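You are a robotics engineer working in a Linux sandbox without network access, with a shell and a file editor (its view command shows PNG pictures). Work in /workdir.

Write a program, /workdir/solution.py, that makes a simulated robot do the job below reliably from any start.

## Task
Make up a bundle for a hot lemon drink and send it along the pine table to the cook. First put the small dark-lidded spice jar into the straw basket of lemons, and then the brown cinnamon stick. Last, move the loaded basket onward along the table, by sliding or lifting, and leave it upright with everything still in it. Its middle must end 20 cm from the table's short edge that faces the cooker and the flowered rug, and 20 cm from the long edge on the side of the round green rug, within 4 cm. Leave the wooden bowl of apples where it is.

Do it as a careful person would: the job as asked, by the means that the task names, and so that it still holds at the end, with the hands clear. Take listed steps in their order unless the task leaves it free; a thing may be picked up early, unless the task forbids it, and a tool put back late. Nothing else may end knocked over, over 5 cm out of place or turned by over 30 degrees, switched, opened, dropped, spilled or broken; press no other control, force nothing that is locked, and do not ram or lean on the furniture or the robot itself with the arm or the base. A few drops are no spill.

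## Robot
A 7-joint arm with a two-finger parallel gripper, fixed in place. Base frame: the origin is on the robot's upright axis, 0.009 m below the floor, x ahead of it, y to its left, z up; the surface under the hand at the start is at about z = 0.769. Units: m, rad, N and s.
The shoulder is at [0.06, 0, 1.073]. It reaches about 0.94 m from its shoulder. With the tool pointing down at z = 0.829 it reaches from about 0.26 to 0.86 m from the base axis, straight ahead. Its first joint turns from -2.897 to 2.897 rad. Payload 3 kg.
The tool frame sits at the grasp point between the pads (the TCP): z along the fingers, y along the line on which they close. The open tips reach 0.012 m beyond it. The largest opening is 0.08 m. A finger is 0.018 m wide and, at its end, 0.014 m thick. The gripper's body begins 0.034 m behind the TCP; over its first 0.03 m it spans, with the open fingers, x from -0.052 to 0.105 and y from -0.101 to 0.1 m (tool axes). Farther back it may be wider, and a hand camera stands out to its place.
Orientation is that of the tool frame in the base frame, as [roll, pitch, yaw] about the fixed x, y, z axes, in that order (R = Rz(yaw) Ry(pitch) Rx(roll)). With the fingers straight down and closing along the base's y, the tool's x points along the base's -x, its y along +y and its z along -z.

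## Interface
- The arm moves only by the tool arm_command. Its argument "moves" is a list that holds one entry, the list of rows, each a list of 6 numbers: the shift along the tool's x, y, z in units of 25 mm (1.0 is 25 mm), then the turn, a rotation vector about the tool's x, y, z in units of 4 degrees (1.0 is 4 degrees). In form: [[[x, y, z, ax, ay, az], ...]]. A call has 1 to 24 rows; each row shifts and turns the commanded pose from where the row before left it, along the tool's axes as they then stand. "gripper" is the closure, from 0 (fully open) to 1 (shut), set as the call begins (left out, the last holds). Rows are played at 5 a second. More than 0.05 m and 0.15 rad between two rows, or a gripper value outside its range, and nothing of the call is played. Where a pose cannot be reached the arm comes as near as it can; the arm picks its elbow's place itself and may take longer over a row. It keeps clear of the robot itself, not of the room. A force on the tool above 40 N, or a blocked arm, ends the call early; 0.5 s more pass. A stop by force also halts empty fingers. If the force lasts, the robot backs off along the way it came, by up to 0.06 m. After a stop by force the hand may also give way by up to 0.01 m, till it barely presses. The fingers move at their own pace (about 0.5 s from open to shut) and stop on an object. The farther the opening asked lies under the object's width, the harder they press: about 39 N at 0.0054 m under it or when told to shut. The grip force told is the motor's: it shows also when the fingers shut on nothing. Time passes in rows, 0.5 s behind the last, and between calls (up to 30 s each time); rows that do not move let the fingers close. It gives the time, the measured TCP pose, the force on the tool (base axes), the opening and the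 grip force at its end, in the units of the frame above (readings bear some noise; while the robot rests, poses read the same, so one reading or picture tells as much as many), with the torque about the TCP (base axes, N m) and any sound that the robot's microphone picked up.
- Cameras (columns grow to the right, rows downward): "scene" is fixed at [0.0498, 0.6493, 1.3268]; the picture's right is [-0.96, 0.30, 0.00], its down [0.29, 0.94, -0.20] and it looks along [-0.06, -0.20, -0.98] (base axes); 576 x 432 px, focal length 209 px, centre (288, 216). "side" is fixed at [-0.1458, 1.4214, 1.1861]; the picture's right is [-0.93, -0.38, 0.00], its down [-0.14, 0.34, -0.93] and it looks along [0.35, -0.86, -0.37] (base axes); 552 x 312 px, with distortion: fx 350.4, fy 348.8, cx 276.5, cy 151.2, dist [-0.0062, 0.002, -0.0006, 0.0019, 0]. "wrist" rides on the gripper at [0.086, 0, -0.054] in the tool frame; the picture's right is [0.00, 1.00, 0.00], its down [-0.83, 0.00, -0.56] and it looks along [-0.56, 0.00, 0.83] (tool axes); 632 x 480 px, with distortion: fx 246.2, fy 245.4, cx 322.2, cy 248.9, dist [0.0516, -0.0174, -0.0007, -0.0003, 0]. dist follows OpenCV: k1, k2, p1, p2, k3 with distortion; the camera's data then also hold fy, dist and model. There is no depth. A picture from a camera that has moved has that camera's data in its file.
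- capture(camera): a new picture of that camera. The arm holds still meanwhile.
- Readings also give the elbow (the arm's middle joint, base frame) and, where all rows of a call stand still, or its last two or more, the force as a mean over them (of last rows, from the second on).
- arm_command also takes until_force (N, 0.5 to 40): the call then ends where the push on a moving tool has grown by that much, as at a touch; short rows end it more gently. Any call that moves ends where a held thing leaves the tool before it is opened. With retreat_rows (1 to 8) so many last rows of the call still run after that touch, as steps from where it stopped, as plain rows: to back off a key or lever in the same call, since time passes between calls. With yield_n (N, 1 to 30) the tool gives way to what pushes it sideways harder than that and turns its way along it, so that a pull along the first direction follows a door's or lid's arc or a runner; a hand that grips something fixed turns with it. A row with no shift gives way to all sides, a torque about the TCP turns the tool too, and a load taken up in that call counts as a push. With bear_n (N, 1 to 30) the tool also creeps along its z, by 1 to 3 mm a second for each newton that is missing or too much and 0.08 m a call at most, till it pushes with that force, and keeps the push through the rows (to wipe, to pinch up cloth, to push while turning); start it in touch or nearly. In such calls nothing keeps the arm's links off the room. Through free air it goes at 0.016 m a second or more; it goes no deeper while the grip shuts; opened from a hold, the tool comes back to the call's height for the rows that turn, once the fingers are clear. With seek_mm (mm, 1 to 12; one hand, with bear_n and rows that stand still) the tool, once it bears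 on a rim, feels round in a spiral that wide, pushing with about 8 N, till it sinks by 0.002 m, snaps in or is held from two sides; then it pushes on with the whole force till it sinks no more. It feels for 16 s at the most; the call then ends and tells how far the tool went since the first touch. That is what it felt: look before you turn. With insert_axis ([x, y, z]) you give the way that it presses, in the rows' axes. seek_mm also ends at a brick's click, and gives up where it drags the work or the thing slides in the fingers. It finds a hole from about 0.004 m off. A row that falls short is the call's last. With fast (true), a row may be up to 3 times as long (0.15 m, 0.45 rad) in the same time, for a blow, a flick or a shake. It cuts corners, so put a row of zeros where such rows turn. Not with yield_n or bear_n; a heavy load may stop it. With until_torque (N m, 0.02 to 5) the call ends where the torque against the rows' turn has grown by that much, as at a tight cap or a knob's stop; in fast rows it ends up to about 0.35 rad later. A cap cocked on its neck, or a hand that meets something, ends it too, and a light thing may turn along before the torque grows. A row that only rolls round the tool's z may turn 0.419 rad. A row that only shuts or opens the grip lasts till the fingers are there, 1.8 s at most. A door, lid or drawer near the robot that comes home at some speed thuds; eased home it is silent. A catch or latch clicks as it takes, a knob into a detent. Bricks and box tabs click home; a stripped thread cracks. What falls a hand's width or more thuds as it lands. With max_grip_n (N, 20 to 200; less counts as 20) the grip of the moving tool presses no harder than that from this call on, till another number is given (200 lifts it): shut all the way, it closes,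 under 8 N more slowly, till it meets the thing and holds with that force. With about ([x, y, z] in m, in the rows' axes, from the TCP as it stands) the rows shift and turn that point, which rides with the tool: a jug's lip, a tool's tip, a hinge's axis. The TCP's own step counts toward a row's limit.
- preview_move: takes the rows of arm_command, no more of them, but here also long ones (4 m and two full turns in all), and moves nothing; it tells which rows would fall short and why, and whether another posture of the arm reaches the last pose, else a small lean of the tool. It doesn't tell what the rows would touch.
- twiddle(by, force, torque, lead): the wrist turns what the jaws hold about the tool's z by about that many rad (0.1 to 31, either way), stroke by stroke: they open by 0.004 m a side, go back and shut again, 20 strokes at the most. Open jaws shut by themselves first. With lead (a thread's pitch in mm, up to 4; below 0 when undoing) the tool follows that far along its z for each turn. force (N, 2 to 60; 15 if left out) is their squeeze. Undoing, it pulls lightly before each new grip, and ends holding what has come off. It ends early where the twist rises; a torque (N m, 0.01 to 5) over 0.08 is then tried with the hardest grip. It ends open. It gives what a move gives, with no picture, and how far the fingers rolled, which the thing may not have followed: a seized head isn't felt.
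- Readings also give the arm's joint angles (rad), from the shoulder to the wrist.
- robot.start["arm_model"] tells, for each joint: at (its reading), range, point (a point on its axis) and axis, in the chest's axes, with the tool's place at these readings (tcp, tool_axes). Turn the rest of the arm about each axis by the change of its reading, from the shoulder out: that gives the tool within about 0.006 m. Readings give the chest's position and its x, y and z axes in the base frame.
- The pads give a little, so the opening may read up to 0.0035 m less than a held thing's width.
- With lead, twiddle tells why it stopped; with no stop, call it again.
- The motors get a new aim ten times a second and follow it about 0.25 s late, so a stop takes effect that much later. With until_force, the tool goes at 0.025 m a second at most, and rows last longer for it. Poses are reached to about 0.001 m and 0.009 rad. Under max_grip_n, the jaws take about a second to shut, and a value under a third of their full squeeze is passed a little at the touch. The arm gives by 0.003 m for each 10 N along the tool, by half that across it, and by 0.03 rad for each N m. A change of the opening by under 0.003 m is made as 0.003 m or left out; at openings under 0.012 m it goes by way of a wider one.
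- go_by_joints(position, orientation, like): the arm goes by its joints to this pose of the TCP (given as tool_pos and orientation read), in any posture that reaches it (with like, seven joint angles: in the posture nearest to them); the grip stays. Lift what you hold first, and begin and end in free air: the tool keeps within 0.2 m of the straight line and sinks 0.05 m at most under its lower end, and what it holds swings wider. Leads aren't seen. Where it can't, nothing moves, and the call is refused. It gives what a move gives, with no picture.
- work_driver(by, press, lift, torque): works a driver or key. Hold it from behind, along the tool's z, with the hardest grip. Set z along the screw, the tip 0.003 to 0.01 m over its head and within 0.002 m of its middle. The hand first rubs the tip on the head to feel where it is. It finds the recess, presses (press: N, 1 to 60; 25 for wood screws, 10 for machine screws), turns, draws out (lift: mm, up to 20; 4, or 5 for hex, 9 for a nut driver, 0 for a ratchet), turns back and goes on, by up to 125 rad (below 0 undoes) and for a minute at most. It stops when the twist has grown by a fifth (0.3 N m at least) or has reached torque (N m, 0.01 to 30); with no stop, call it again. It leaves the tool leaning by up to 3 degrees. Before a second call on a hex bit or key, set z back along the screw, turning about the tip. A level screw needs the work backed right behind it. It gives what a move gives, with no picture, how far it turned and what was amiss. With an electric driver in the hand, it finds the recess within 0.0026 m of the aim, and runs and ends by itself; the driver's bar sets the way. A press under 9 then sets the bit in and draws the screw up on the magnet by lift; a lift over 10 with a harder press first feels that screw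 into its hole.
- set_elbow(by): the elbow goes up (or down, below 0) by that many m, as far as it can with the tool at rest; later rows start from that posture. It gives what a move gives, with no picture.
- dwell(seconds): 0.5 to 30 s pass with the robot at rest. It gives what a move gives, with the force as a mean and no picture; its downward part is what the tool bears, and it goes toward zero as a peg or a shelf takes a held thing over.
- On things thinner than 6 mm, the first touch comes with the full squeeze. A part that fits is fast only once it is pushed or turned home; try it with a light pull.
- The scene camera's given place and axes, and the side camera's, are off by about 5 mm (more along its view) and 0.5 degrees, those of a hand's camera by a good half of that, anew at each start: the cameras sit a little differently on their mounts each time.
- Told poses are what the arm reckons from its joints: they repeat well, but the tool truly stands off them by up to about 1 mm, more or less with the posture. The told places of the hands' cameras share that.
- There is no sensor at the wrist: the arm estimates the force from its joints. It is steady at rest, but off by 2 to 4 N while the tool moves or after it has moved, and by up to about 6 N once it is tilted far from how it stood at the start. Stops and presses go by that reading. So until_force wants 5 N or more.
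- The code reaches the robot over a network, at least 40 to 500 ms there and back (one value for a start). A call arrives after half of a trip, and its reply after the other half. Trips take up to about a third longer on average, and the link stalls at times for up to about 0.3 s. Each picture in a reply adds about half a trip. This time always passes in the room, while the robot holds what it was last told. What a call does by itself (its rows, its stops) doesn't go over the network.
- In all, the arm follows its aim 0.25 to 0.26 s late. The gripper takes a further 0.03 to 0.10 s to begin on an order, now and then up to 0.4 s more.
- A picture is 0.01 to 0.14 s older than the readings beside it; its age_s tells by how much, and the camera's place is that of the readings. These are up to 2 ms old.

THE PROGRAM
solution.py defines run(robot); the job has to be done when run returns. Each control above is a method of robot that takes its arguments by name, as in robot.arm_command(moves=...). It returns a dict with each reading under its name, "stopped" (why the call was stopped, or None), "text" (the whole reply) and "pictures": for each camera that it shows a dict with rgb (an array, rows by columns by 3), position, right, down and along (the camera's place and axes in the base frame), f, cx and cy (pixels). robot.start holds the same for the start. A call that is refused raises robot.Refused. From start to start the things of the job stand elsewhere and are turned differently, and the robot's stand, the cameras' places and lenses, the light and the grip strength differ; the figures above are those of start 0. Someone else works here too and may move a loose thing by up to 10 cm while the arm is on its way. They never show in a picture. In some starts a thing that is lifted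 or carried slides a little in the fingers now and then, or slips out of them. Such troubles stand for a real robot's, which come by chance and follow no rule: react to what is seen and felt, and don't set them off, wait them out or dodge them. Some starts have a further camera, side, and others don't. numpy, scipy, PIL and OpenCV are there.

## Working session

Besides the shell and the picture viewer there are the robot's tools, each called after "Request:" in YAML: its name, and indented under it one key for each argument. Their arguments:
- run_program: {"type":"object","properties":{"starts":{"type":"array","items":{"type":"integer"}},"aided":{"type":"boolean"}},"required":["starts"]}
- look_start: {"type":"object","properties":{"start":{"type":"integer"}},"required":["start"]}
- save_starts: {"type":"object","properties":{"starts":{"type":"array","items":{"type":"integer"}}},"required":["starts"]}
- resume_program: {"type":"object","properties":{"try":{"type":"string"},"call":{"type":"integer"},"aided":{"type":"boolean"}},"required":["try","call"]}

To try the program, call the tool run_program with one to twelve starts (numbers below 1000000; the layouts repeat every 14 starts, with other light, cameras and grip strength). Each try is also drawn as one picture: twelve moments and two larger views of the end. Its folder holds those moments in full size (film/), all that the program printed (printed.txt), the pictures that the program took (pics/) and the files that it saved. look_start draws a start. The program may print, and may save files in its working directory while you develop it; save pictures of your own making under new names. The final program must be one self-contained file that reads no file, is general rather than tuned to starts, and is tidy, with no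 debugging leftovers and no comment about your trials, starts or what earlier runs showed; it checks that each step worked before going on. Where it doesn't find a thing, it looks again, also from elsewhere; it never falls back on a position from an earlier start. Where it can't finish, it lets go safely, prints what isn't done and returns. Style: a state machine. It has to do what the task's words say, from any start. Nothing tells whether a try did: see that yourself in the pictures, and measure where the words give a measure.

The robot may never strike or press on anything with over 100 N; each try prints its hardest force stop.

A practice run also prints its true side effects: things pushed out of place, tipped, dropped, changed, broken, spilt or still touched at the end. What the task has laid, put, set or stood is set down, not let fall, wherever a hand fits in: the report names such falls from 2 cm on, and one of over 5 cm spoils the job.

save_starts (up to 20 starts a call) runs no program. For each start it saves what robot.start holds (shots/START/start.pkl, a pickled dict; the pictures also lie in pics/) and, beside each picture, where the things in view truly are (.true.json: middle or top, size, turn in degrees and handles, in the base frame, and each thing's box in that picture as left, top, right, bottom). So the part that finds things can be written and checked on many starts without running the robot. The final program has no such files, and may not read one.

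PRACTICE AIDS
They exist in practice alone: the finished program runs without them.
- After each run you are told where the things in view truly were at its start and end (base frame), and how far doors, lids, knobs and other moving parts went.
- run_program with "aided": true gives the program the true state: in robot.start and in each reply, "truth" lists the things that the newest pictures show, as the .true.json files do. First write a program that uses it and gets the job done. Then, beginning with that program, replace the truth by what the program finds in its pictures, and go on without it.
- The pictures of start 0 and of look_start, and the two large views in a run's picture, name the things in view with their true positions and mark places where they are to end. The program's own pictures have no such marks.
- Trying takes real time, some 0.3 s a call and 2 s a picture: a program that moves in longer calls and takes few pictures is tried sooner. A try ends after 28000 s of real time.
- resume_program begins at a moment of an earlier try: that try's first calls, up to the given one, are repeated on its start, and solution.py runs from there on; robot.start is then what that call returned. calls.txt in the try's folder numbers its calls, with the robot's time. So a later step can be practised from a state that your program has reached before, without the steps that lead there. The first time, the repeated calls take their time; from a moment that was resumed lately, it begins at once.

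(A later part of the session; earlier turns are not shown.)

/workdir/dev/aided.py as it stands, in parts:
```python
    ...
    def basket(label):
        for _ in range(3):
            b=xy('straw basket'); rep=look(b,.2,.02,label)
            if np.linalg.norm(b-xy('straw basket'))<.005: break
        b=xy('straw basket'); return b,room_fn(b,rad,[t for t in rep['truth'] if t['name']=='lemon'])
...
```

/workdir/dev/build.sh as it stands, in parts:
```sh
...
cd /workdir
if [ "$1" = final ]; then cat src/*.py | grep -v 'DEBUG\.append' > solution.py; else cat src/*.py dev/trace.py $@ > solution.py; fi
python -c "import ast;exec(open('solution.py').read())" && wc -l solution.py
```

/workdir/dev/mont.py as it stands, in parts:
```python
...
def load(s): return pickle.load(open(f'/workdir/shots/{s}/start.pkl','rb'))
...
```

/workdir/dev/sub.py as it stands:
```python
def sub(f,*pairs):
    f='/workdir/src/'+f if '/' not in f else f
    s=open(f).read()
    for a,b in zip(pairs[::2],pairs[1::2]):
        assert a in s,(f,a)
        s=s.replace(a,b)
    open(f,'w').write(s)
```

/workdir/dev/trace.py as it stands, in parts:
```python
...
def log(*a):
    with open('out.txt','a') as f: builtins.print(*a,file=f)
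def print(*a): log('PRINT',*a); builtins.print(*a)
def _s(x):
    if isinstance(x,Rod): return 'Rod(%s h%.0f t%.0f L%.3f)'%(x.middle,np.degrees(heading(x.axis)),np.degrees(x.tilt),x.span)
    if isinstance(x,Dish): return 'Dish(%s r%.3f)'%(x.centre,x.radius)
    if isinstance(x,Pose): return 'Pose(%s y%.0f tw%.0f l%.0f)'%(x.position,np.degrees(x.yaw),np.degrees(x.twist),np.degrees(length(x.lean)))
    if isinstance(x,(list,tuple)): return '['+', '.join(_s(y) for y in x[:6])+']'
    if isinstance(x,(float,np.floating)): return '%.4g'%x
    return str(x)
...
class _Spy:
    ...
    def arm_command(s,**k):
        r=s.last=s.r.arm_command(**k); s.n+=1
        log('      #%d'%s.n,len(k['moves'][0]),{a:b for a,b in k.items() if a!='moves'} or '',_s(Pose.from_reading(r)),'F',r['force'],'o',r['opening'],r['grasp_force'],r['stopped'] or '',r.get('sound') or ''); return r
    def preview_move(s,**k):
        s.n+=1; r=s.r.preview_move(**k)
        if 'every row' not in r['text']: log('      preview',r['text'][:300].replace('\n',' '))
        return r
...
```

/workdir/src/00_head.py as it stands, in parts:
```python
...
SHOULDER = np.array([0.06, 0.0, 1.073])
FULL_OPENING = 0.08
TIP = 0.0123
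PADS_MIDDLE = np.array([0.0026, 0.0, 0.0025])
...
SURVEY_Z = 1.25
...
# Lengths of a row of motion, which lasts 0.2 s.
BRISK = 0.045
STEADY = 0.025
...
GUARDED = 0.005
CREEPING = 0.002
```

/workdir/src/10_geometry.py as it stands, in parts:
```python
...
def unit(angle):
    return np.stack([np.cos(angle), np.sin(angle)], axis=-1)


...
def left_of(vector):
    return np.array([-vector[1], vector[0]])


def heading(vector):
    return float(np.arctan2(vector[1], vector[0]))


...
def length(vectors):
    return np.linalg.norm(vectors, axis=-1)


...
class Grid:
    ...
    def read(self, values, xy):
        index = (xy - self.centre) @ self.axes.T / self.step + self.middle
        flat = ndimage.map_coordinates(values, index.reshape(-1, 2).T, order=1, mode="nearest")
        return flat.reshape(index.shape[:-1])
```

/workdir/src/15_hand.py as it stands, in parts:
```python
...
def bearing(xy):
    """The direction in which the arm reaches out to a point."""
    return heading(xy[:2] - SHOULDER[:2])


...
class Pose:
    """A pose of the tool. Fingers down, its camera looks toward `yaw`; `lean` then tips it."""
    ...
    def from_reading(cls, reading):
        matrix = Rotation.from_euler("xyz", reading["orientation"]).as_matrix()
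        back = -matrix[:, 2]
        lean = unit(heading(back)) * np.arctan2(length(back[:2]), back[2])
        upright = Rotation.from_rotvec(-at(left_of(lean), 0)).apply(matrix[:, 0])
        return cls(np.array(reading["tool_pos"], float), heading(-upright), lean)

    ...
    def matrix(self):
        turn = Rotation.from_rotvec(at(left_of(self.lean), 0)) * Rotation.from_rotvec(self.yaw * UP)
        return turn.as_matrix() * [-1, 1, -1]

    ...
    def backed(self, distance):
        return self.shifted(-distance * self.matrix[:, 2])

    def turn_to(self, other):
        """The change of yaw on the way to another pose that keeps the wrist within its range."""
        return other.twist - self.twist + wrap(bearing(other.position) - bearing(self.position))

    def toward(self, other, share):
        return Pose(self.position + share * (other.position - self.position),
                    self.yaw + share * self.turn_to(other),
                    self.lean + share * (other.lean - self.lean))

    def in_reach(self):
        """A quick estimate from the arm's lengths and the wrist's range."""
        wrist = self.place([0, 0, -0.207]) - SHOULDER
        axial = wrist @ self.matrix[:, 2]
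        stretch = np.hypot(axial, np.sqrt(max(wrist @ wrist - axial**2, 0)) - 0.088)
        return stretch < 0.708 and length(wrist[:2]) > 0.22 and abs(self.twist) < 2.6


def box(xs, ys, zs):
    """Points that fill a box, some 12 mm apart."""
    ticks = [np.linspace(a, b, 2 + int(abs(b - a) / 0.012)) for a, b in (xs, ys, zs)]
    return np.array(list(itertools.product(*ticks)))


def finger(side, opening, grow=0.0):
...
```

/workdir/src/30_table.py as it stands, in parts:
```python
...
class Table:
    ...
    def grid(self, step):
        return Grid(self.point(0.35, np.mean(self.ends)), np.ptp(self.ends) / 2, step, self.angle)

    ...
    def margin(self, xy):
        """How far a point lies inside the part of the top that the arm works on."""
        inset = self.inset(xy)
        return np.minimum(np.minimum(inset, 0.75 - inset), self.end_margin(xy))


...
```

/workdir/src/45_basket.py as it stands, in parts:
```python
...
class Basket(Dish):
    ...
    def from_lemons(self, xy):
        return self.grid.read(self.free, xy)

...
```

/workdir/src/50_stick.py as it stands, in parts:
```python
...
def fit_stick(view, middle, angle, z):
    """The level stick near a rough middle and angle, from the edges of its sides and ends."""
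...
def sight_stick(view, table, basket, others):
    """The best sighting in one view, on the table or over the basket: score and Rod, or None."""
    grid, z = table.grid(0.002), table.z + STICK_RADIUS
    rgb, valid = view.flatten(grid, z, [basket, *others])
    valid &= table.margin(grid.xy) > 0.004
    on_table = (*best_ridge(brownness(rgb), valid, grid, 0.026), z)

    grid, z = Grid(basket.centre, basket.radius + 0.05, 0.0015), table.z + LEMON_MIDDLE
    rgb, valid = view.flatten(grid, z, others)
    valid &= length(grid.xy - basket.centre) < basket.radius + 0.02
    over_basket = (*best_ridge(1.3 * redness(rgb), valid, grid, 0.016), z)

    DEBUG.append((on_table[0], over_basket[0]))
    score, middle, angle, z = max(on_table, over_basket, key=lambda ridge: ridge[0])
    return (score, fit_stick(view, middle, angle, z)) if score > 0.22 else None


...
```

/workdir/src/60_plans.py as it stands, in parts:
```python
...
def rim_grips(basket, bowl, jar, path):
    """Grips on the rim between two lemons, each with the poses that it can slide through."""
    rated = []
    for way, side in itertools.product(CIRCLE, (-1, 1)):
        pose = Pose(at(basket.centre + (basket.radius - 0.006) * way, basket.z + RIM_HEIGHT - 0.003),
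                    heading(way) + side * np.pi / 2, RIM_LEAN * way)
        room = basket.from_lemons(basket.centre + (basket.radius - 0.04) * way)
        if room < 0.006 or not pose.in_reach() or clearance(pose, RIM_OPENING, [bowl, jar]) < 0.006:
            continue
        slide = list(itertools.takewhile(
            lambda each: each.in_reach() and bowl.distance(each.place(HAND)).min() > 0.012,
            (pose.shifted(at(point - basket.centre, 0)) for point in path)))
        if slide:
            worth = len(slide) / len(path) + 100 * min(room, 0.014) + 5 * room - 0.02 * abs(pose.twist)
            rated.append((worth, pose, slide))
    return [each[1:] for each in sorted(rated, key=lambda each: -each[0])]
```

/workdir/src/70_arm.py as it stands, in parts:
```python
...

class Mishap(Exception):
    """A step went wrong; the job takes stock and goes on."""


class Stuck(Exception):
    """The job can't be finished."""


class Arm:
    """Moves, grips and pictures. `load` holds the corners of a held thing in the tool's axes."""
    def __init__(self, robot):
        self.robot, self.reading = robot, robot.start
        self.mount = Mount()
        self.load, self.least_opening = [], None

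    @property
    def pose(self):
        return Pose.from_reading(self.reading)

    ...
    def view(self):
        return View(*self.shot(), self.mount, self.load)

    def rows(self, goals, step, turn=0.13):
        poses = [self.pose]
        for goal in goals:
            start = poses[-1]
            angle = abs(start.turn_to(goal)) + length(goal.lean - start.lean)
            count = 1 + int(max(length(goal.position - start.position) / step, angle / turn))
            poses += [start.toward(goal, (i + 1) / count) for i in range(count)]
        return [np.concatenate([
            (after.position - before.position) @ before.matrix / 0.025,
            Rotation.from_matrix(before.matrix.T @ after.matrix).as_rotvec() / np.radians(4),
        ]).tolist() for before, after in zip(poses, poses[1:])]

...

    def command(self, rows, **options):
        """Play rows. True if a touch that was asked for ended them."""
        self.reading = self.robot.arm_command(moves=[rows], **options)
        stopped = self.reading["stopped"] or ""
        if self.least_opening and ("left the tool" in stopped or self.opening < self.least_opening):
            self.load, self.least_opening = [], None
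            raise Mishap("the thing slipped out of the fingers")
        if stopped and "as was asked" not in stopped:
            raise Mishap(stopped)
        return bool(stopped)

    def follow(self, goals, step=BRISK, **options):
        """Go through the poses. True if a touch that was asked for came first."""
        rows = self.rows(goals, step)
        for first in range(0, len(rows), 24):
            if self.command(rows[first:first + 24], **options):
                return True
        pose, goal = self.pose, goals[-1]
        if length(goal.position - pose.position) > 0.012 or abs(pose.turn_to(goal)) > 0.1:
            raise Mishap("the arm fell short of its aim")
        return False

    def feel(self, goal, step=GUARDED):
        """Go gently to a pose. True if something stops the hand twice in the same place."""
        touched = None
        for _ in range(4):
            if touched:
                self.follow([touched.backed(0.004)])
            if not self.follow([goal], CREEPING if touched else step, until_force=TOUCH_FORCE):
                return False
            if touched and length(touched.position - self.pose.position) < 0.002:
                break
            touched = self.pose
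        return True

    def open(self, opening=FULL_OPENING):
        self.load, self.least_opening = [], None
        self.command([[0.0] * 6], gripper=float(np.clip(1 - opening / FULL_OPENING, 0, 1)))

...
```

View /workdir/start0/pics/000_scene.png

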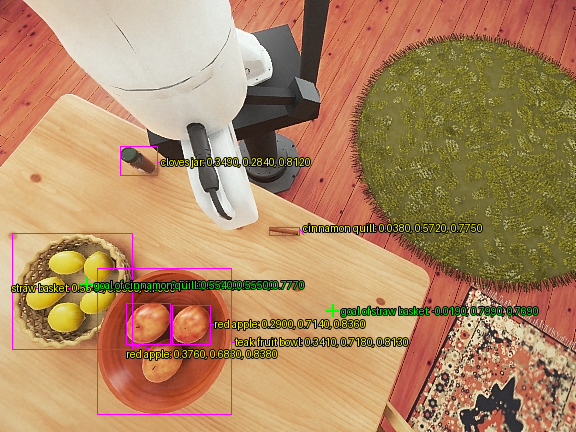

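```bash
cd /workdir && rm -rf data/006_* && python - <<'E'
import pickle,numpy as np
s=pickle.load(open('shots/0/start.pkl','rb'))
print(s.keys()); 
m=s['arm_model']; 
for k,v in m.items(): print(k,v)
E
ls runs/006_start2 runs/007_start8; cat runs/007_start8/printed.txt | head -30; cut -c1-210 runs/006_start2/out.txt | head -150
```

```text
dict_keys(['stopped', 'text', 'time_s', 'tool_pos', 'orientation', 'force', 'moment', 'opening', 'grasp_force', 'joint angles', 'elbow', 'chest position', 'chest axes', 'pictures', 'arm_model'])
at [1.16501, -0.15202, 0.34715, 2.20557, 0.05847, 1.07966, 1.48074]
range [[-2.86234, 2.86234], [-1.72788, 1.72788], [-2.86234, 2.86234], [0.10472, 3.03687], [-2.86234, 2.86234], [-0.57596, 3.12414], [-3.64774, 2.07694]]
point [[0.06, 0.0, 0.0], [0.06, 0.0, 0.0], [0.0411, -0.044, 0.3124], [0.0456, 0.0376, 0.3241], [0.0747, 0.4139, 0.2157], [0.0747, 0.4139, 0.2157], [0.0826, 0.5016, 0.1087]]
axis [[0.0, 0.0, 1.0], [-0.9188, 0.3948, 0.0], [-0.0598, -0.1392, 0.9885], [-0.9967, 0.0622, -0.0516], [0.0792, 0.8784, -0.4714], [-0.996, 0.0898, 0.0], [0.0, 0.0002, -1.0]]
slides [False, False, False, False, False, False, False]
tcp [0.0826, 0.5016, 0.0087]
tool_axes [[-1.0, -0.0001, 0.0], [-0.0001, 1.0, 0.0002], [0.0, 0.0002, -1.0]]
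runs/006_start2:
calls.txt
film
film.png
log.json
out.txt
pics
printed.txt
solution.py

runs/007_start8:
calls.txt
film
film.png
printed.txt
solution.py
time_s: 201.2
tool_pos: [0.2818, -0.2238, 0.8051]
orientation: [-2.829, 0.005, -2.234]
force: [-2.5, -2.1, 6.8]
moment: [0.6, 0.29, -0.03]
opening: 0.008
grasp_force: 32.3
joint angles: [-0.056, 0.346, -0.93, 3.032, -0.738, -0.543, -1.103]
elbow: [0.2091, -0.0752, 1.3538]
out of reach, approached as far as the arm can: row 3 (row 3: joint 4, 6 at its end (1 is at the shoulder); short by 0.008 m and 0.0 rad)
joints allow a turn about the tool's z of: [3.142, -2.443]
chest position: [0.0001, 0.0002, 1.073]
chest axes: [[1.0, 0.0, 0.0], [0.0, 1.0, 0.0], [0.0, 0.0, 1.0]]
['stopped', 'text', 'time_s', 'tool_pos', 'orientation', 'force', 'moment', 'opening', 'grasp_force', 'joint angles', 'elbow', 'out of reach, approached as far as the arm can', "joints allow a turn about the tool's z of", 'chest position', 'chest axes', 'truth', 'pictures', 'arm_model']
{'at': [0.13038, -0.21258, 0.00942, 2.36911, 0.00035, 0.98314, 0.13422], 'range': [[-2.86234, 2.86234], [-1.72788, 1.72788], [-2.86234, 2.86234], [0.10472, 3.03687], [-2.86234, 2.86234], [-0.57596, 3.12414], [-3.64774, 2.07694]], 'point': [[0.06, 0.0, 0.0], [0.06, 0.0, 0.0], [-0.0061, -0.0087, 0.3089], [0.0738, 0.0026, 0.3263], [0.4358, 0.0531, 0.1828], [0.4358, 0.0531, 0.1828], [0.5232, 0.0652, 0.076]], 'axis': [[0.0, 0.0, 1.0], [-0.13, 0.9915, 0.0], [-0.2092, -0.0274, 0.9775], [-0.139, 0.9903, -0.002], [0.8254, 0.1148, -0.5528], [-0.1388, 0.9903, -0.0017], [0.0022, -0.0014, -1.0]], 'slides': [False, False, False, False, False, False, False], 'tcp': [0.5235, 0.0651, -0.024], 'tool_axes': [[-1.0, -0.0051, -0.0022], [-0.0051, 1.0, -0.0014], [0.0022, -0.0014, -1.0]]}
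STATE SURVEY 0.0
      #1 1 {'gripper': 0.0} Pose([0.469  0.2997 1.0858] y0 tw-81 l0) F [0.2, 0.0, -0.3] o 0.08 0.1  
      #2 9  Pose([0.2564 0.3707 1.2497] y62 tw-45 l0) F [0.2, -0.3, 0.0] o 0.08 0.1  
      #3 PIC 0 [('clov', [0.419, 0.454, 0.809], -102.0, 0), ('stra', [0.576, 0.577, 0.792], 49.0, 0), ('cinn', [0.369, 0.324, 0.772], -15.0, 0)]
      #4 5  Pose([0.3995 0.249  1.2492] y36 tw-45 l0) F [-0.4, -0.1, -0.5] o 0.08 0.1  
      #5 PIC 1 [('clov', [0.419, 0.454, 0.809], -102.0, 0), ('stra', [0.576, 0.577, 0.792], 49.0, 0), ('cinn', [0.369, 0.324, 0.772], -15.0, 0)]
      #6 5  Pose([0.4722 0.0762 1.2497] y11 tw-45 l0) F [-0.7, -0.9, -1.1] o 0.08 0.0  
      #7 PIC 2 [('clov', [0.419, 0.454, 0.809], -102.0, 0), ('stra', [0.576, 0.577, 0.792], 49.0, 0), ('cinn', [0.369, 0.324, 0.772], -15.0, 0)]
    find_mount Mount(offset=array([ 0.0003, -0.002 , -0.0008]), gain=array([0.9242, 0.9697, 0.9522], dtype=float32))  0.1s
    find_table Table(z=np.float64(0.769), angle=np.float64(0.8550106522959062), near=np.float64(0.37615848854219563), ends=[np.float64(-0.4808733459393517), None])  0.6s
      #8 5  Pose([0.582  0.0583 1.2506] y-20 tw-71 l0) F [-0.9, -0.4, 0.0] o 0.08 0.0  
      #9 PIC 3 [('clov', [0.419, 0.454, 0.809], -102.0, 0), ('stra', [0.576, 0.577, 0.792], 49.0, 0), ('cinn', [0.369, 0.324, 0.772], -15.0, 0)]
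      #10 10  Pose([0.5811 0.0601 1.2501] y49 tw-3 l0) F [0.1, -1.7, -1.1] o 0.08 0.0  
      #11 PIC 4 [('clov', [0.419, 0.454, 0.809], -102.0, 0), ('stra', [0.576, 0.577, 0.792], 49.0, 0), ('cinn', [0.369, 0.324, 0.772], -15.0, 0)]
      #12 6  Pose([0.3788 0.2348 1.2499] y49 tw-32 l0) F [-0.4, -1.1, 0.0] o 0.08 0.0  
      #13 PIC 5 [('clov', [0.419, 0.454, 0.809], -102.0, 0), ('stra', [0.576, 0.577, 0.792], 49.0, 0), ('cinn', [0.369, 0.324, 0.772], -15.0, 0)]
      #14 6  Pose([0.1819 0.4081 1.2507] y49 tw-69 l0) F [-0.2, -1.4, -0.9] o 0.08 0.0  
      #15 PIC 6 [('clov', [0.419, 0.454, 0.809], -102.0, 0), ('stra', [0.576, 0.577, 0.792], 49.0, 0), ('cinn', [0.369, 0.324, 0.772], -15.0, 0)]
      #16 6  Pose([-0.0228  0.5835  1.2515] y49 tw-94 l0) F [0.0, -0.8, 0.6] o 0.08 0.2  
      #17 PIC 7 [('clov', [0.419, 0.454, 0.809], -102.0, 0), ('stra', [0.576, 0.577, 0.792], 49.0, 0), ('cinn', [0.369, 0.324, 0.772], -15.0, 0)]
      #18 10  Pose([-0.0212  0.5842  1.2497] y118 tw-25 l0) F [0.1, -0.7, -0.2] o 0.08 0.0  
      #19 PIC 8 [('clov', [0.419, 0.454, 0.809], -102.0, 0), ('stra', [0.576, 0.577, 0.792], 49.0, 0), ('cinn', [0.369, 0.324, 0.772], -15.0, 0)]
    find_table Table(z=np.float64(0.766), angle=np.float64(0.8572211763197473), near=np.float64(0.37643529154905636), ends=[np.float64(-0.48657951685557227), np.float64(0.7162930626967048)])  1.7s
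    find_goal [-0.013   0.7737] [[[0, 0.5283], 1.171]] 0.2s
    find_bowl Dish([0.3475 0.7234] r0.136) [0.4747] 0.2s
    find_jar Rod([0.4127 0.4433 0.8099] h68 t17 L0.085)  1.0s
    find_basket Dish([0.5731 0.5719] r0.118) [0.783] 0.3s
    find_jar Rod([0.4127 0.4433 0.8099] h68 t17 L0.085)  1.0s
    find_stick Rod([0.3638 0.3246 0.772 ] h74 t90 L0.078) [[0.3007, 0.09424], [0.3637, 0.173], [0.4228, 0.1442], [0.5196, 0.1388]] 1.0s
STATE FEEL_TABLE 24.1
    open_spot [0.6015 0.2285]  0.0s
      #20 1 {'gripper': 0.75} Pose([-0.0211  0.5842  1.2497] y117 tw-26 l0) F [0.5, -0.6, -0.1] o 0.0195 0.0  
      #21 20  Pose([0.6034 0.2308 0.8785] y23 tw-45 l0) F [-1.1, -1.0, 0.7] o 0.0195 0.0  
      #22 18 {'until_force': 7} Pose([0.6012 0.2281 0.7903] y23 tw-45 l0) F [-0.4, -0.6, -0.5] o 0.0195 0.1  
      #23 14 {'until_force': 7} Pose([0.6005 0.228  0.7787] y23 tw-45 l0) F [0.7, -1.2, 1.5] o 0.0195 0.0 stopped in row 8: the force on the tool changed by as much as was asked; the commanded pose now lies on 
      #24 1  Pose([0.6002 0.2282 0.7822] y23 tw-45 l0) F [-0.1, -0.7, -0.1] o 0.0195 0.2  
      #25 10 {'until_force': 7} Pose([0.6016 0.2284 0.7786] y23 tw-45 l0) F [0.0, -1.4, -0.3] o 0.0195 0.0 stopped in row 4: the force on the tool changed by as much as was asked; the commanded pose now lies on
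STATE TAKE_STOCK 44.8
      #26 6  Pose([0.6001 0.228  0.9269] y23 tw-45 l0) F [0.5, -0.4, -0.9] o 0.0195 0.0  
      #27 1 {'gripper': 0.0} Pose([0.6006 0.228  0.9263] y23 tw-45 l0) F [-0.8, -0.2, 0.6] o 0.0798 0.1  
      #28 7  Pose([0.5861 0.5327 0.9669] y48 tw-42 l0) F [-0.3, 0.5, -0.9] o 0.0798 0.2  
      #29 PIC 9 [('clov', [0.419, 0.454, 0.809], -102.0, 0), ('stra', [0.576, 0.577, 0.792], 49.0, 0), ('cinn', [0.369, 0.324, 0.772], -15.0, 0)]
      #30 2  Pose([0.5334 0.5813 0.9668] y48 tw-48 l0) F [-0.4, -1.0, -1.0] o 0.0798 0.1  
      #31 PIC 10 [('clov', [0.419, 0.454, 0.809], -102.0, 0), ('stra', [0.576, 0.577, 0.792], 49.0, 0), ('cinn', [0.369, 0.324, 0.772], -15.0, 0)]
    find_jar None  0.0s
    find_basket Dish([0.5741 0.5734] r0.118) [0.8816] 0.2s
    find_jar None  0.0s
    plan_jar [[0.5721 0.5754], -0.003543]  0.4s
STATE MAKE_ROOM 51.9
    reaches True  0.0s
    reachable [Pose([0.543  0.4984 0.7993] y67 tw-23 l0), 0]  0.0s
      #33 1 {'gripper': 1.0} Pose([0.5337 0.5811 0.9666] y48 tw-48 l0) F [-0.5, -1.0, -0.7] o 0.0 21.3  
      #34 5  Pose([0.5432 0.4985 0.8594] y68 tw-23 l0) F [-0.5, -0.5, 0.2] o 0.0 20.9  
      #35 PIC 11 [('clov', [0.419, 0.454, 0.809], -102.0, 0), ('stra', [0.576, 0.577, 0.792], 49.0, 0), ('cinn', [0.369, 0.324, 0.772], -15.0, 0)]
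    find_basket Dish([0.5745 0.5753] r0.119) [0.6223] 0.2s
      #36 13 {'until_force': 7} Pose([0.5433 0.4989 0.7991] y68 tw-23 l0) F [-0.3, -0.4, -0.5] o 0.0 20.4  
      #37 1 {'gripper': 0.5499999999999999} Pose([0.5433 0.4983 0.7993] y68 tw-23 l0) F [-0.2, -1.2, -0.7] o 0.036 0.0  
      #38 1 {'gripper': 0.65} Pose([0.5434 0.4983 0.7993] y68 tw-23 l0) F [-0.5, -1.3, -0.8] o 0.028 0.0  
STATE TAKE_STOCK 62.1
      #39 6  Pose([0.5436 0.4981 0.9273] y68 tw-23 l0) F [-0.1, -0.3, -0.1] o 0.028 0.1  
      #40 1 {'gripper': 0.0} Pose([0.5437 0.4981 0.9271] y68 tw-23 l0) F [0.0, -0.3, -0.5] o 0.08 0.1  
      #41 3  Pose([0.587  0.5347 0.967 ] y48 tw-42 l0) F [-1.1, -0.1, -0.6] o 0.08 0.0  
      #42 PIC 12 [('clov', [0.419, 0.454, 0.809], -102.0, 0), ('stra', [0.576, 0.577, 0.792], 49.0, 0), ('cinn', [0.369, 0.324, 0.772], -15.0, 0)]
      #43 2  Pose([0.5335 0.5829 0.966 ] y48 tw-48 l0) F [-0.6, -1.1, -1.5] o 0.08 0.0  
      #44 PIC 13 [('clov', [0.419, 0.454, 0.809], -102.0, 0), ('stra', [0.576, 0.577, 0.792], 49.0, 0), ('cinn', [0.369, 0.324, 0.772], -15.0, 0)]
    find_jar None  0.0s
    find_basket Dish([0.5731 0.5727] r0.118) [0.8877] 0.2s
    find_jar None  0.0s
    plan_jar [[0.5691 0.5847], 0.001315]  0.4s
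STATE MAKE_ROOM 69.3
    reaches True  0.0s
    reachable [Pose([0.5325 0.5025 0.7993] y60 tw-32 l0), 0]  0.0s
      #46 1 {'gripper': 1.0} Pose([0.5335 0.5829 0.9648] y48 tw-48 l0) F [0.5, -0.8, -1.1] o 0.0 21.1  
      #47 4  Pose([0.5334 0.5029 0.86  ] y60 tw-32 l0) F [-0.5, 0.1, 0.1] o 0.0 21.1  
      #48 PIC 14 [('clov', [0.419, 0.454, 0.809], -102.0, 0), ('stra', [0.576, 0.577, 0.792], 49.0, 0), ('cinn', [0.369, 0.324, 0.772], -15.0, 0)]
    find_basket Dish([0.5754 0.5747] r0.119) [0.6343] 0.2s
      #49 13 {'until_force': 7} Pose([0.5323 0.5013 0.7992] y60 tw-32 l0) F [-0.2, -0.7, 0.8] o 0.0 20.6  
      #50 1 {'gripper': 0.45000000000000007} Pose([0.5324 0.5012 0.7987] y60 tw-32 l0) F [0.0, -0.3, 1.5] o 0.0438 0.3  
      #51 1 {'gripper': 0.5525} Pose([0.5324 0.5013 0.7987] y60 tw-32 l0) F [0.0, 0.0, 1.8] o 0.0358 0.1  
STATE TAKE_STOCK 79.7
      #52 6  Pose([0.5324 0.5006 0.9265] y60 tw-32 l0) F [-0.8, -1.8, -1.0] o 0.0358 0.2  
      #53 1 {'gripper': 0.0} Pose([0.5325 0.5008 0.9267] y60 tw-32 l0) F [-0.8, -2.1, -0.4] o 0.08 0.0  
      #54 2  Pose([0.5863 0.5339 0.9661] y48 tw-42 l0) F [-0.7, -1.0, 0.0] o 0.08 0.1  
      #55 PIC 15 [('clov', [0.419, 0.454, 0.809], -102.0, 0), ('stra', [0.575, 0.578, 0.792], 48.0, 0), ('cinn', [0.369, 0.324, 0.772], -15.0, 0)]
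      #56 2  Pose([0.5328 0.5818 0.9675] y48 tw-48 l0) F [-0.3, -1.0, -0.1] o 0.08 0.0  
      #57 PIC 16 [('clov', [0.419, 0.454, 0.809], -102.0, 0), ('stra', [0.575, 0.578, 0.792], 48.0, 0), ('cinn', [0.369, 0.324, 0.772], -15.0, 0)]
    find_jar None  0.0s
    find_basket Dish([0.5725 0.573 ] r0.118) [0.8927] 0.2s
    find_jar None  0.0s
    plan_jar [[0.5805 0.577 ], 0.002512]  0.4s
STATE FIND_JAR 85.2
      #58 5  Pose([0.4285 0.4043 0.9662] y51 tw-41 l0) F [-0.5, -0.3, -0.4] o 0.08 0.0  
      #59 PIC 17 [('clov', [0.419, 0.454, 0.809], -102.0, 0), ('stra', [0.575, 0.578, 0.792], 48.0, 0), ('cinn', [0.369, 0.324, 0.772], -15.0, 0)]
      #60 2  Pose([0.3717 0.4503 0.9663] y51 tw-49 l0) F [-0.7, -1.4, 0.1] o 0.08 0.0  
      #61 PIC 18 [('clov', [0.419, 0.454, 0.809], -102.0, 0), ('stra', [0.575, 0.578, 0.792], 48.0, 0), ('cinn', [0.369, 0.324, 0.772], -15.0, 0)]
    find_jar Rod([0.4173 0.4525 0.8101] h0 t0 L0.085)  0.0s
STATE TAKE_JAR 89.3
    reaches True  0.0s
    reachable [Pose([0.4173 0.4525 0.8333] y52 tw-45 l0), 0.08]  0.0s
      #63 3  Pose([0.4182 0.4542 0.8831] y52 tw-45 l0) F [0.0, -1.0, -0.5] o 0.08 0.1  
      #64 PIC 19 [('clov', [0.386, 0.504, 0.809], -110.0, 0), ('stra', [0.575, 0.578, 0.792], 48.0, 0), ('cinn', [0.369, 0.324, 0.772], -15.0, 0)]
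    jar_stays False [0.04644] 0.0s
STATE FIND_JAR 91.1
      #65 2  Pose([0.4179 0.4535 0.9255] y52 tw-45 l0) F [0.7, -0.5, -0.9] o 0.08 0.0  
      #66 2  Pose([0.4322 0.4151 0.9667] y52 tw-42 l0) F [-0.2, -0.1, -0.9] o 0.08 0.1  
      #67 PIC 20 [('clov', [0.365, 0.539, 0.809], -114.0, 0), ('stra', [0.575, 0.578, 0.792], 48.0, 0), ('cinn', [0.369, 0.324, 0.772], -15.0, 0)]
      #68 2  Pose([0.3764 0.4584 0.9666] y51 tw-49 l0) F [0.6, -1.0, -1.0] o 0.08 0.1  
      #69 PIC 21 [('clov', [0.365, 0.539, 0.809], -114.0, 0), ('stra', [0.575, 0.578, 0.792], 48.0, 0), ('cinn', [0.369, 0.324, 0.772], -15.0, 0)]
    find_jar Rod([0.3626 0.5369 0.8103] h0 t0 L0.085)  0.0s
      #70 2  Pose([0.3837 0.5016 0.9654] y61 tw-41 l0) F [-0.8, -2.1, -1.3] o 0.08 0.0  
      #71 PIC 22 [('clov', [0.365, 0.539, 0.809], -114.0, 0), ('stra', [0.575, 0.578, 0.792], 48.0, 0), ('cinn', [0.369, 0.324, 0.772], -15.0, 0)]
      #72 2  Pose([0.3216 0.5373 0.9673] y60 tw-49 l0) F [0.1, -1.2, -0.3] o 0.08 0.1  
      #73 PIC 23 [('clov', [0.365, 0.539, 0.809], -114.0, 0), ('stra', [0.575, 0.578, 0.792], 48.0, 0), ('cinn', [0.369, 0.324, 0.772], -15.0, 0)]
    find_jar Rod([0.3628 0.5365 0.8112] h0 t0 L0.085)  0.0s
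STATE TAKE_JAR 97.7
    reaches True  0.0s
    reachable [Pose([0.3628 0.5365 0.8333] y61 tw-45 l0), 0.08]  0.0s
      #75 3  Pose([0.363  0.5366 0.8833] y60 tw-45 l0) F [0.6, 0.0, 0.0] o 0.08 0.1  
      #76 PIC 24 [('clov', [0.365, 0.539, 0.809], -114.0, 0), ('stra', [0.575, 0.578, 0.792], 48.0, 0), ('cinn', [0.369, 0.324, 0.772], -15.0, 0)]
    jar_stays True [0.0006211] 0.0s
      #77 11 {'until_force': 7} Pose([0.3631 0.5373 0.8339] y61 tw-45 l0) F [-0.1, -1.3, 0.6] o 0.08 0.0  
      #78 2 {'gripper': 1.0, 'max_grip_n': 200} Pose([0.3633 0.537  0.8335] y61 tw-45 l0) F [-0.2, -1.4, 0.4] o 0.0438 27.0  
STATE STOW_JAR 104.3
    plan_jar [[0.5805 0.577 ], 0.002512]  0.4s
      #79 7  Pose([0.3627 0.5366 0.9267] y61 tw-45 l0) F [-0.5, -1.0, -2.0] o 0.0438 26.9  
      #80 12  Pose([0.5811 0.5767 0.9287] y48 tw-45 l0) F [-0.8, -1.4, -1.5] o 0.0438 27.2  
      #81 PIC 25 [('clov', [0.583, 0.578, 0.904], -127.0, 0), ('stra', [0.575, 0.578, 0.792], 48.0, 0), ('cinn', [0.369, 0.324, 0.772], -15.0, 0)]
    find_basket Dish([0.5733 0.5746] r0.118) [0.5809] 0.2s
      #82 17 {'until_force': 7} Pose([0.5812 0.5771 0.8438] y48 tw-45 l0) F [1.3, -1.7, -0.6] o 0.0438 26.9  
      #83 6 {'until_force': 7} Pose([0.5806 0.5769 0.8385] y48 tw-45 l0) F [-0.5, -1.4, 1.0] o 0.0438 27.3 stopped in row 6: the force on the tool changed by as much as was asked; the commanded pose now lies on
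      #84 1  Pose([0.5805 0.5771 0.8425] y48 tw-45 l0) F [-0.5, -0.8, -1.7] o 0.0438 27.1  
      #85 6 {'until_force': 7} Pose([0.5803 0.577  0.8385] y48 tw-45 l0) F [-1.8, -0.4, 0.4] o 0.0438 27.2 stopped in row 6: the force on the tool changed by as much as was asked; the commanded pose now lies on
    set_down 0.0002  0.0s
      #86 1 {'gripper': 0.275} Pose([0.5803 0.577  0.8385] y48 tw-45 l0) F [-1.3, -0.2, -0.2] o 0.0578 0.0  
      #87 7  Pose([0.5801 0.577  0.928 ] y48 tw-45 l0) F [-0.8, -1.0, -1.0] o 0.0578 0.0  
STATE TAKE_STOCK 122.5
      #88 1 {'gripper': 0.0} Pose([0.5803 0.577  0.9281] y48 tw-45 l0) F [-0.8, -0.8, -1.0] o 0.0798 0.0  
      #89 2  Pose([0.5851 0.5342 0.965 ] y48 tw-42 l0) F [-0.5, -0.8, -0.6] o 0.0798 0.0  
      #90 PIC 26 [('clov', [0.582, 0.578, 0.813], -127.0, 0), ('stra', [0.575, 0.578, 0.792], 48.0, 0), ('cinn', [0.369, 0.324, 0.772], -15.0, 0)]
      #91 2  Pose([0.5335 0.5816 0.9671] y48 tw-48 l0) F [-0.5, -0.5, 0.7] o 0.0798 0.1  
      #92 PIC 27 [('clov', [0.582, 0.578, 0.813], -127.0, 0), ('stra', [0.575, 0.578, 0.792], 48.0, 0), ('cinn', [0.369, 0.324, 0.772], -15.0, 0)]
    find_jar Rod([0.5801 0.577  0.8135] h0 t0 L0.085)  0.0s
    find_basket Dish([0.5733 0.5738] r0.118) [0.8982] 0.2s
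    find_jar Rod([0.5801 0.577  0.8135] h0 t0 L0.085)  0.0s
    find_stick None [[0.09935, 0.124], [0.1051, 0.1254]] 0.3s
STATE FIND_STICK 126.0
      #93 8  Pose([0.3779 0.2844 0.9669] y47 tw-39 l0) F [-0.4, -0.7, 0.7] o 0.0798 0.1  
      #94 PIC 28 [('clov', [0.582, 0.578, 0.813], -127.0, 0), ('stra', [0.575, 0.578, 0.792], 48.0, 0), ('cinn', [0.369, 0.324, 0.772], -15.0, 0)]
      #95 2  Pose([0.3236 0.335  0.9668] y47 tw-50 l0) F [-0.1, -0.3, -0.9] o 0.0798 0.1  
      #96 PIC 29 [('clov', [0.582, 0.578, 0.813], -127.0, 0), ('stra', [0.575, 0.578, 0.792], 48.0, 0), ('cinn', [0.369, 0.324, 0.772], -15.0, 0)]
```

```bash
cd /workdir && cp -r src src_bak1 && python - <<'E'
import sys; sys.path.insert(0,'dev')
from sub import sub
sub('00_head.py',
'''FULL_OPENING = 0.08
''','''UPPER_ARM = 0.3266
FOREARM = 0.3928
FOREARM_KINK = 0.212
WRIST_OFFSET = 0.088
HAND_LENGTH = 0.207
FULL_OPENING = 0.08
''',
'BRISK = 0.045','BRISK = 0.04',
'''CREEPING = 0.002

''','''CREEPING = 0.002


class Mishap(Exception):
    """A step went wrong; the job takes stock and goes on."""


class Stuck(Exception):
    """The job can't be finished."""

''')
sub('70_arm.py','''class Mishap(Exception):
    """A step went wrong; the job takes stock and goes on."""


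class Stuck(Exception):
    """The job can't be finished."""


''','')
s=open('src/15_hand.py').read()
a=s.index('    def in_reach'); b=s.index('def box(')
s=s[:a]+'''    def in_reach(self):
        """An estimate from the arm's lengths and its wrist's ranges, with the elbow straight up."""
        root = self.backed(HAND_LENGTH).position - SHOULDER
        pitch = self.lean @ unit(heading(root))
        wrist = np.array([length(root[:2]), root[2]]) + WRIST_OFFSET * unit(np.pi - pitch)
        stretch, leaning = length(wrist), length(self.lean) > 0.05
        if not (0.205 if leaning else 0.17) < stretch < 0.708 or abs(self.twist) > 2.6:
            return False
        corner = np.arccos((FOREARM**2 + stretch**2 - UPPER_ARM**2) / (2 * FOREARM * stretch))
        bend = heading(wrist) - corner - FOREARM_KINK + np.pi / 2 + pitch
        return bend > 0.05 or not leaning


'''+s[b:]
open('src/15_hand.py','w').write(s)

s=open('src/70_arm.py').read()
a=s.index('    def rows('); b=s.index('    def command(')
s=s[:a]+'''    def steps(self, goals, step, turn=0.13):
        """Poses that lead from here through the goals, no more than a step and a turn apart."""
        poses = [self.pose]
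        for goal in goals:
            start = poses[-1]
            distance = length(goal.position - start.position)
            count = 1 + int(max(distance / step, start.angle_to(goal) / turn))
            poses += [start.toward(goal, (i + 1) / count) for i in range(count)]
        return poses[1:]

    def rows(self, poses):
        return [np.concatenate([
            (after.position - before.position) @ before.matrix / 0.025,
            Rotation.from_matrix(before.matrix.T @ after.matrix).as_rotvec() / np.radians(4),
        ]).tolist() for before, after in zip([self.pose, *poses], poses)]

    def reaches(self, goals):
        """Whether the robot itself expects to get through these poses."""
        try:
            reply = self.robot.preview_move(moves=[self.rows(self.steps(goals, 0.15, 0.6))])
        except self.robot.Refused:
            return False
        return "every row is in reach" in reply["text"]

'''+s[b:]
a=s.index('        rows = self.rows(goals, step)'); b=s.index('    def feel(')
s=s[:a]+'''        while goals:
            poses = self.steps(goals, step)
            leg, goals = poses[:24], poses[24:]
            if self.command(self.rows(leg), **options):
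                return True
            pose = self.pose
            if length(leg[-1].position - pose.position) > 0.012 or pose.angle_to(leg[-1]) > 0.15:
                self.cramped = True
                raise Mishap("the arm fell short of its aim")
        return False

    def uncramp(self):
        """From high over the table, go by the joints into an easy posture."""
        yaw = bearing(self.pose.position)
        pose = Pose(at(SHOULDER[:2] + 0.45 * unit(yaw), SURVEY_Z), yaw)
        self.reading = self.robot.go_by_joints(
            position=pose.position.tolist(),
            orientation=Rotation.from_matrix(pose.matrix).as_euler("xyz").tolist(),
            like=[yaw, -0.2, 0.0, 2.0, 0.0, 1.3, 0.0])
        self.cramped = False

'''+s[b:]
s=s.replace('''        self.load, self.least_opening = [], None

    @property
    def pose''','''        self.load, self.least_opening = [], None
        self.cramped = False

    @property
    def pose''')
open('src/70_arm.py','w').write(s)
sub('15_hand.py','''    def toward(''','''    def angle_to(self, other):
        return abs(self.turn_to(other)) + length(other.lean - self.lean)

    def toward(''')

sub('50_stick.py',
'''    valid &= table.margin(grid.xy) > 0.004
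    on_table''','''    distance = length(at(grid.xy, z) - view.position)
    valid &= (table.margin(grid.xy) > 0.05 * distance**2) & (distance < 0.8)
    on_table''',
'''    return (score, fit_stick(view, middle, angle, z)) if score > 0.22 else None
''','''    enough = 0.32 - 0.15 * (view.position[2] - z)
    return (score, fit_stick(view, middle, angle, z)) if score > enough else None
''')

sub('60_plans.py',
'''        room = basket.from_lemons(basket.centre + (basket.radius - 0.04) * way)
        if room < 0.006 or''','''        corners = [(basket.radius - 0.035) * way + aside * left_of(way) for aside in (-0.009, 0.009)]
        room = basket.from_lemons(basket.centre + corners).min()
        if room < -0.002 or''',
'''100 * min(room, 0.014) + 5 * room''','''40 * min(room, 0.006) + 2 * room''')
sub('dev/trace.py',"'F',r['force'],","'F',r['force'],'q',np.round(r['joint angles'],1)[2:6],",
"    def preview_move","""    def go_by_joints(s,**k):
        s.n+=1; r=s.last=s.r.go_by_joints(**k); log('      #%d JOINTS'%s.n,_s(Pose.from_reading(r)),r['joint angles'],r['stopped']); return r
    def preview_move""")
E
sed -n '/def rim_grips/,$p' src/60_plans.py; cat dev/tb.py dev/v1.py dev/mont.py; python - <<'E'
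import json
l=json.load(open('/workdir/runs/006_start2/log.json'))
for t in l[-1]['truth']: print(t)
E
```

```text
def rim_grips(basket, bowl, jar, path):
    """Grips on the rim between two lemons, each with the poses that it can slide through."""
    rated = []
    for way, side in itertools.product(CIRCLE, (-1, 1)):
        pose = Pose(at(basket.centre + (basket.radius - 0.006) * way, basket.z + RIM_HEIGHT - 0.003),
                    heading(way) + side * np.pi / 2, RIM_LEAN * way)
        corners = [(basket.radius - 0.035) * way + aside * left_of(way) for aside in (-0.009, 0.009)]
        room = basket.from_lemons(basket.centre + corners).min()
        if room < -0.002 or not pose.in_reach() or clearance(pose, RIM_OPENING, [bowl, jar]) < 0.006:
            continue
        slide = list(itertools.takewhile(
            lambda each: each.in_reach() and bowl.distance(each.place(HAND)).min() > 0.012,
            (pose.shifted(at(point - basket.centre, 0)) for point in path)))
        if slide:
            worth = len(slide) / len(path) + 40 * min(room, 0.006) + 2 * room - 0.02 * abs(pose.twist)
            rated.append((worth, pose, slide))
    return [each[1:] for each in sorted(rated, key=lambda each: -each[0])]


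from lib import *
import time
res={}; ims=[]
for r in RUNS:
    m=calib(r); es=entries(r,['sweep','survey']); T=es[-1]['T']; tt=true_table(T); V=[view_of(e,m) for e in es]
    w=find_bowl(V,tt); t=dict(centre=tt.point(.397,tt.ends[1]-.511),size=[.274,.274]); b=find_basket(V,tt)
    s=r[9:].rjust(2)+' bowl %s %.1f'%((w.centre-t['centre'][:2])*1e3,(w.radius-np.mean(t['size'][:2])/2)*1e3)+' far %s %.2f |'%(None if b is None else (b.centre-T['straw basket']['centre'][:2])*1e3,DEBUG[-1])
    for e in entries(r,sys.argv[1].split(',')):
        v=view_of(e,m); t=e['T']['straw basket']; j=find_jar([v],tt) if e['label'] in('basket_jar','basket_full','basket_moved') else None
        t0=time.time(); b=find_basket([v],tt,j); dt=time.time()-t0
        if b is None: s+=' %s:None %.2f'%(e['label'],DEBUG[-1]); continue
        d=np.r_[(at(b.centre-t['centre'][:2],0)@v.pose.matrix)[:2],b.radius-np.mean(t['size'][:2])/2]*1e3
        s+=' %s %.2f'%(d.round().astype(int),DEBUG[-1]); res.setdefault(e['label'],[]).append(d)
        if e['label']==sys.argv[2] and (not ims or ims[-1][0]!=r[9:]):
            im=np.clip(v.flatten(b.grid,tt.z+LEMON_MIDDLE)[0],0,255).astype(np.uint8); im[abs(b.free)<.0011]=[255,0,255]; im[abs(length(b.grid.xy-b.centre)-b.foot)<.0006]=[0,255,255]; ims.append((r[9:],im))
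    print(s)
for k,v in res.items(): print(k,np.median(v,0),np.std(v,0))
print(dt)
cv2.imwrite('tmp/a.png',mont(ims,5,270,270)[...,::-1])
from lib import *
ims=[]
for a in sys.argv[1:]:
    r,l=a.split(':'); r=[x for x in RUNS if x.endswith('start'+r)][-1]
    ims+=[(r[9:]+e['label'],e['pic']['rgb']) for e in entries(r,l.split(','))]
cv2.imwrite('tmp/a.png',mont(ims,4,420,319)[...,::-1])
import pickle, json, numpy as np, cv2, sys
def load(s): return pickle.load(open(f'/workdir/shots/{s}/start.pkl','rb'))
def truth(s):
    out={}
    for c in ['scene','wrist','side']:
        try: t=json.load(open(f'/workdir/shots/{s}/pics/000_{c}.true.json'))
        except: continue
        for th in t['things']: out[th['name']]=th
    return out
def mont(ims, cols, w, h):
    rows=(len(ims)+cols-1)//cols
    M=np.zeros((rows*h,cols*w,3),np.uint8)
    for i,(n,im) in enumerate(ims):
        s=min(w/im.shape[1],h/im.shape[0])
        im=cv2.resize(im,None,fx=s,fy=s,interpolation=cv2.INTER_AREA if s<1 else cv2.INTER_CUBIC)[:h,:w].copy()
        cv2.putText(im,str(n),(4,18),0,0.6,(0,255,255),2)
        M[i//cols*h:i//cols*h+im.shape[0],i%cols*w:i%cols*w+im.shape[1]]=im
    return M
if __name__=='__main__':
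    for cam in ['scene','wrist','side']:
        for k,rng in enumerate([range(0,9),range(9,18)]):
            cv2.imwrite(f'tmp/m_{cam}{k}.png',mont([(s,load(s)['pictures'][cam]['rgb']) for s in rng if cam in load(s)['pictures']],3,576,432 if cam!='side' else 330)[...,::-1])
    for s in range(20):
        d=load(s);t=truth(s)
        print(s,d['tool_pos'],d['orientation'],list(d['pictures']),[ (p['rgb'].shape[:2],p['f']) for p in d['pictures'].values()], d['pictures']['scene']['position'])
        for n,th in t.items(): print('    ',n,th.get('centre',th.get('top')),th['size'],th['yaw'],th.get('tilt'))
{'name': 'cloves jar', 'centre': [0.004, 0.766, 0.813], 'size': [0.044, 0.044, 0.085], 'yaw': -133.0, 'tilt': 0, 'foot_top_z': [0.771, 0.856]}
{'name': 'straw basket', 'centre': [-0.003, 0.766, 0.792], 'size': [0.242, 0.23, 0.051], 'yaw': 42.0, 'tilt': 0, 'foot_top_z': [0.766, 0.817]}
{'name': 'cinnamon quill', 'centre': [-0.043, 0.726, 0.777], 'size': [0.011, 0.079, 0.012], 'yaw': -24.0, 'tilt': 0, 'foot_top_z': [0.771, 0.782]}
{'name': 'pine table', 'top': [0.278, 0.489, 0.766], 'size': [0.3, 1.04], 'yaw': 49.0}
{'name': 'lemon', 'centre': [-0.07, 0.753, 0.796], 'size': [0.074, 0.053, 0.051], 'yaw': -131.0, 'tilt': 0, 'foot_top_z': [0.771, 0.822]}
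{'name': 'lemon', 'centre': [-0.054, 0.812, 0.798], 'size': [0.077, 0.055, 0.054], 'yaw': -167.0, 'tilt': 0, 'foot_top_z': [0.771, 0.825]}
{'name': 'lemon', 'centre': [0.011, 0.704, 0.797], 'size': [0.076, 0.054, 0.053], 'yaw': -22.0, 'tilt': 0, 'foot_top_z': [0.771, 0.824]}
{'name': 'lemon', 'centre': [0.023, 0.826, 0.797], 'size': [0.076, 0.054, 0.052], 'yaw': 121.0, 'tilt': 0, 'foot_top_z': [0.771, 0.823]}
{'name': 'lemon', 'centre': [0.06, 0.756, 0.799], 'size': [0.079, 0.056, 0.056], 'yaw': 49.0, 'tilt': 0, 'foot_top_z': [0.771, 0.827]}
{'name': 'red apple', 'centre': [0.302, 0.717, 0.833], 'size': [0.074, 0.07, 0.063], 'yaw': -171.0, 'tilt': 0, 'foot_top_z': [0.801, 0.864]}
{'name': 'teak fruit bowl', 'centre': [0.352, 0.725, 0.81], 'size': [0.274, 0.274, 0.088], 'yaw': 49.0, 'tilt': 0, 'foot_top_z': [0.766, 0.854]}
{'name': 'red apple', 'centre': [0.37, 0.771, 0.833], 'size': [0.074, 0.072, 0.063], 'yaw': 69.0, 'tilt': 0, 'foot_top_z': [0.801, 0.864]}
```

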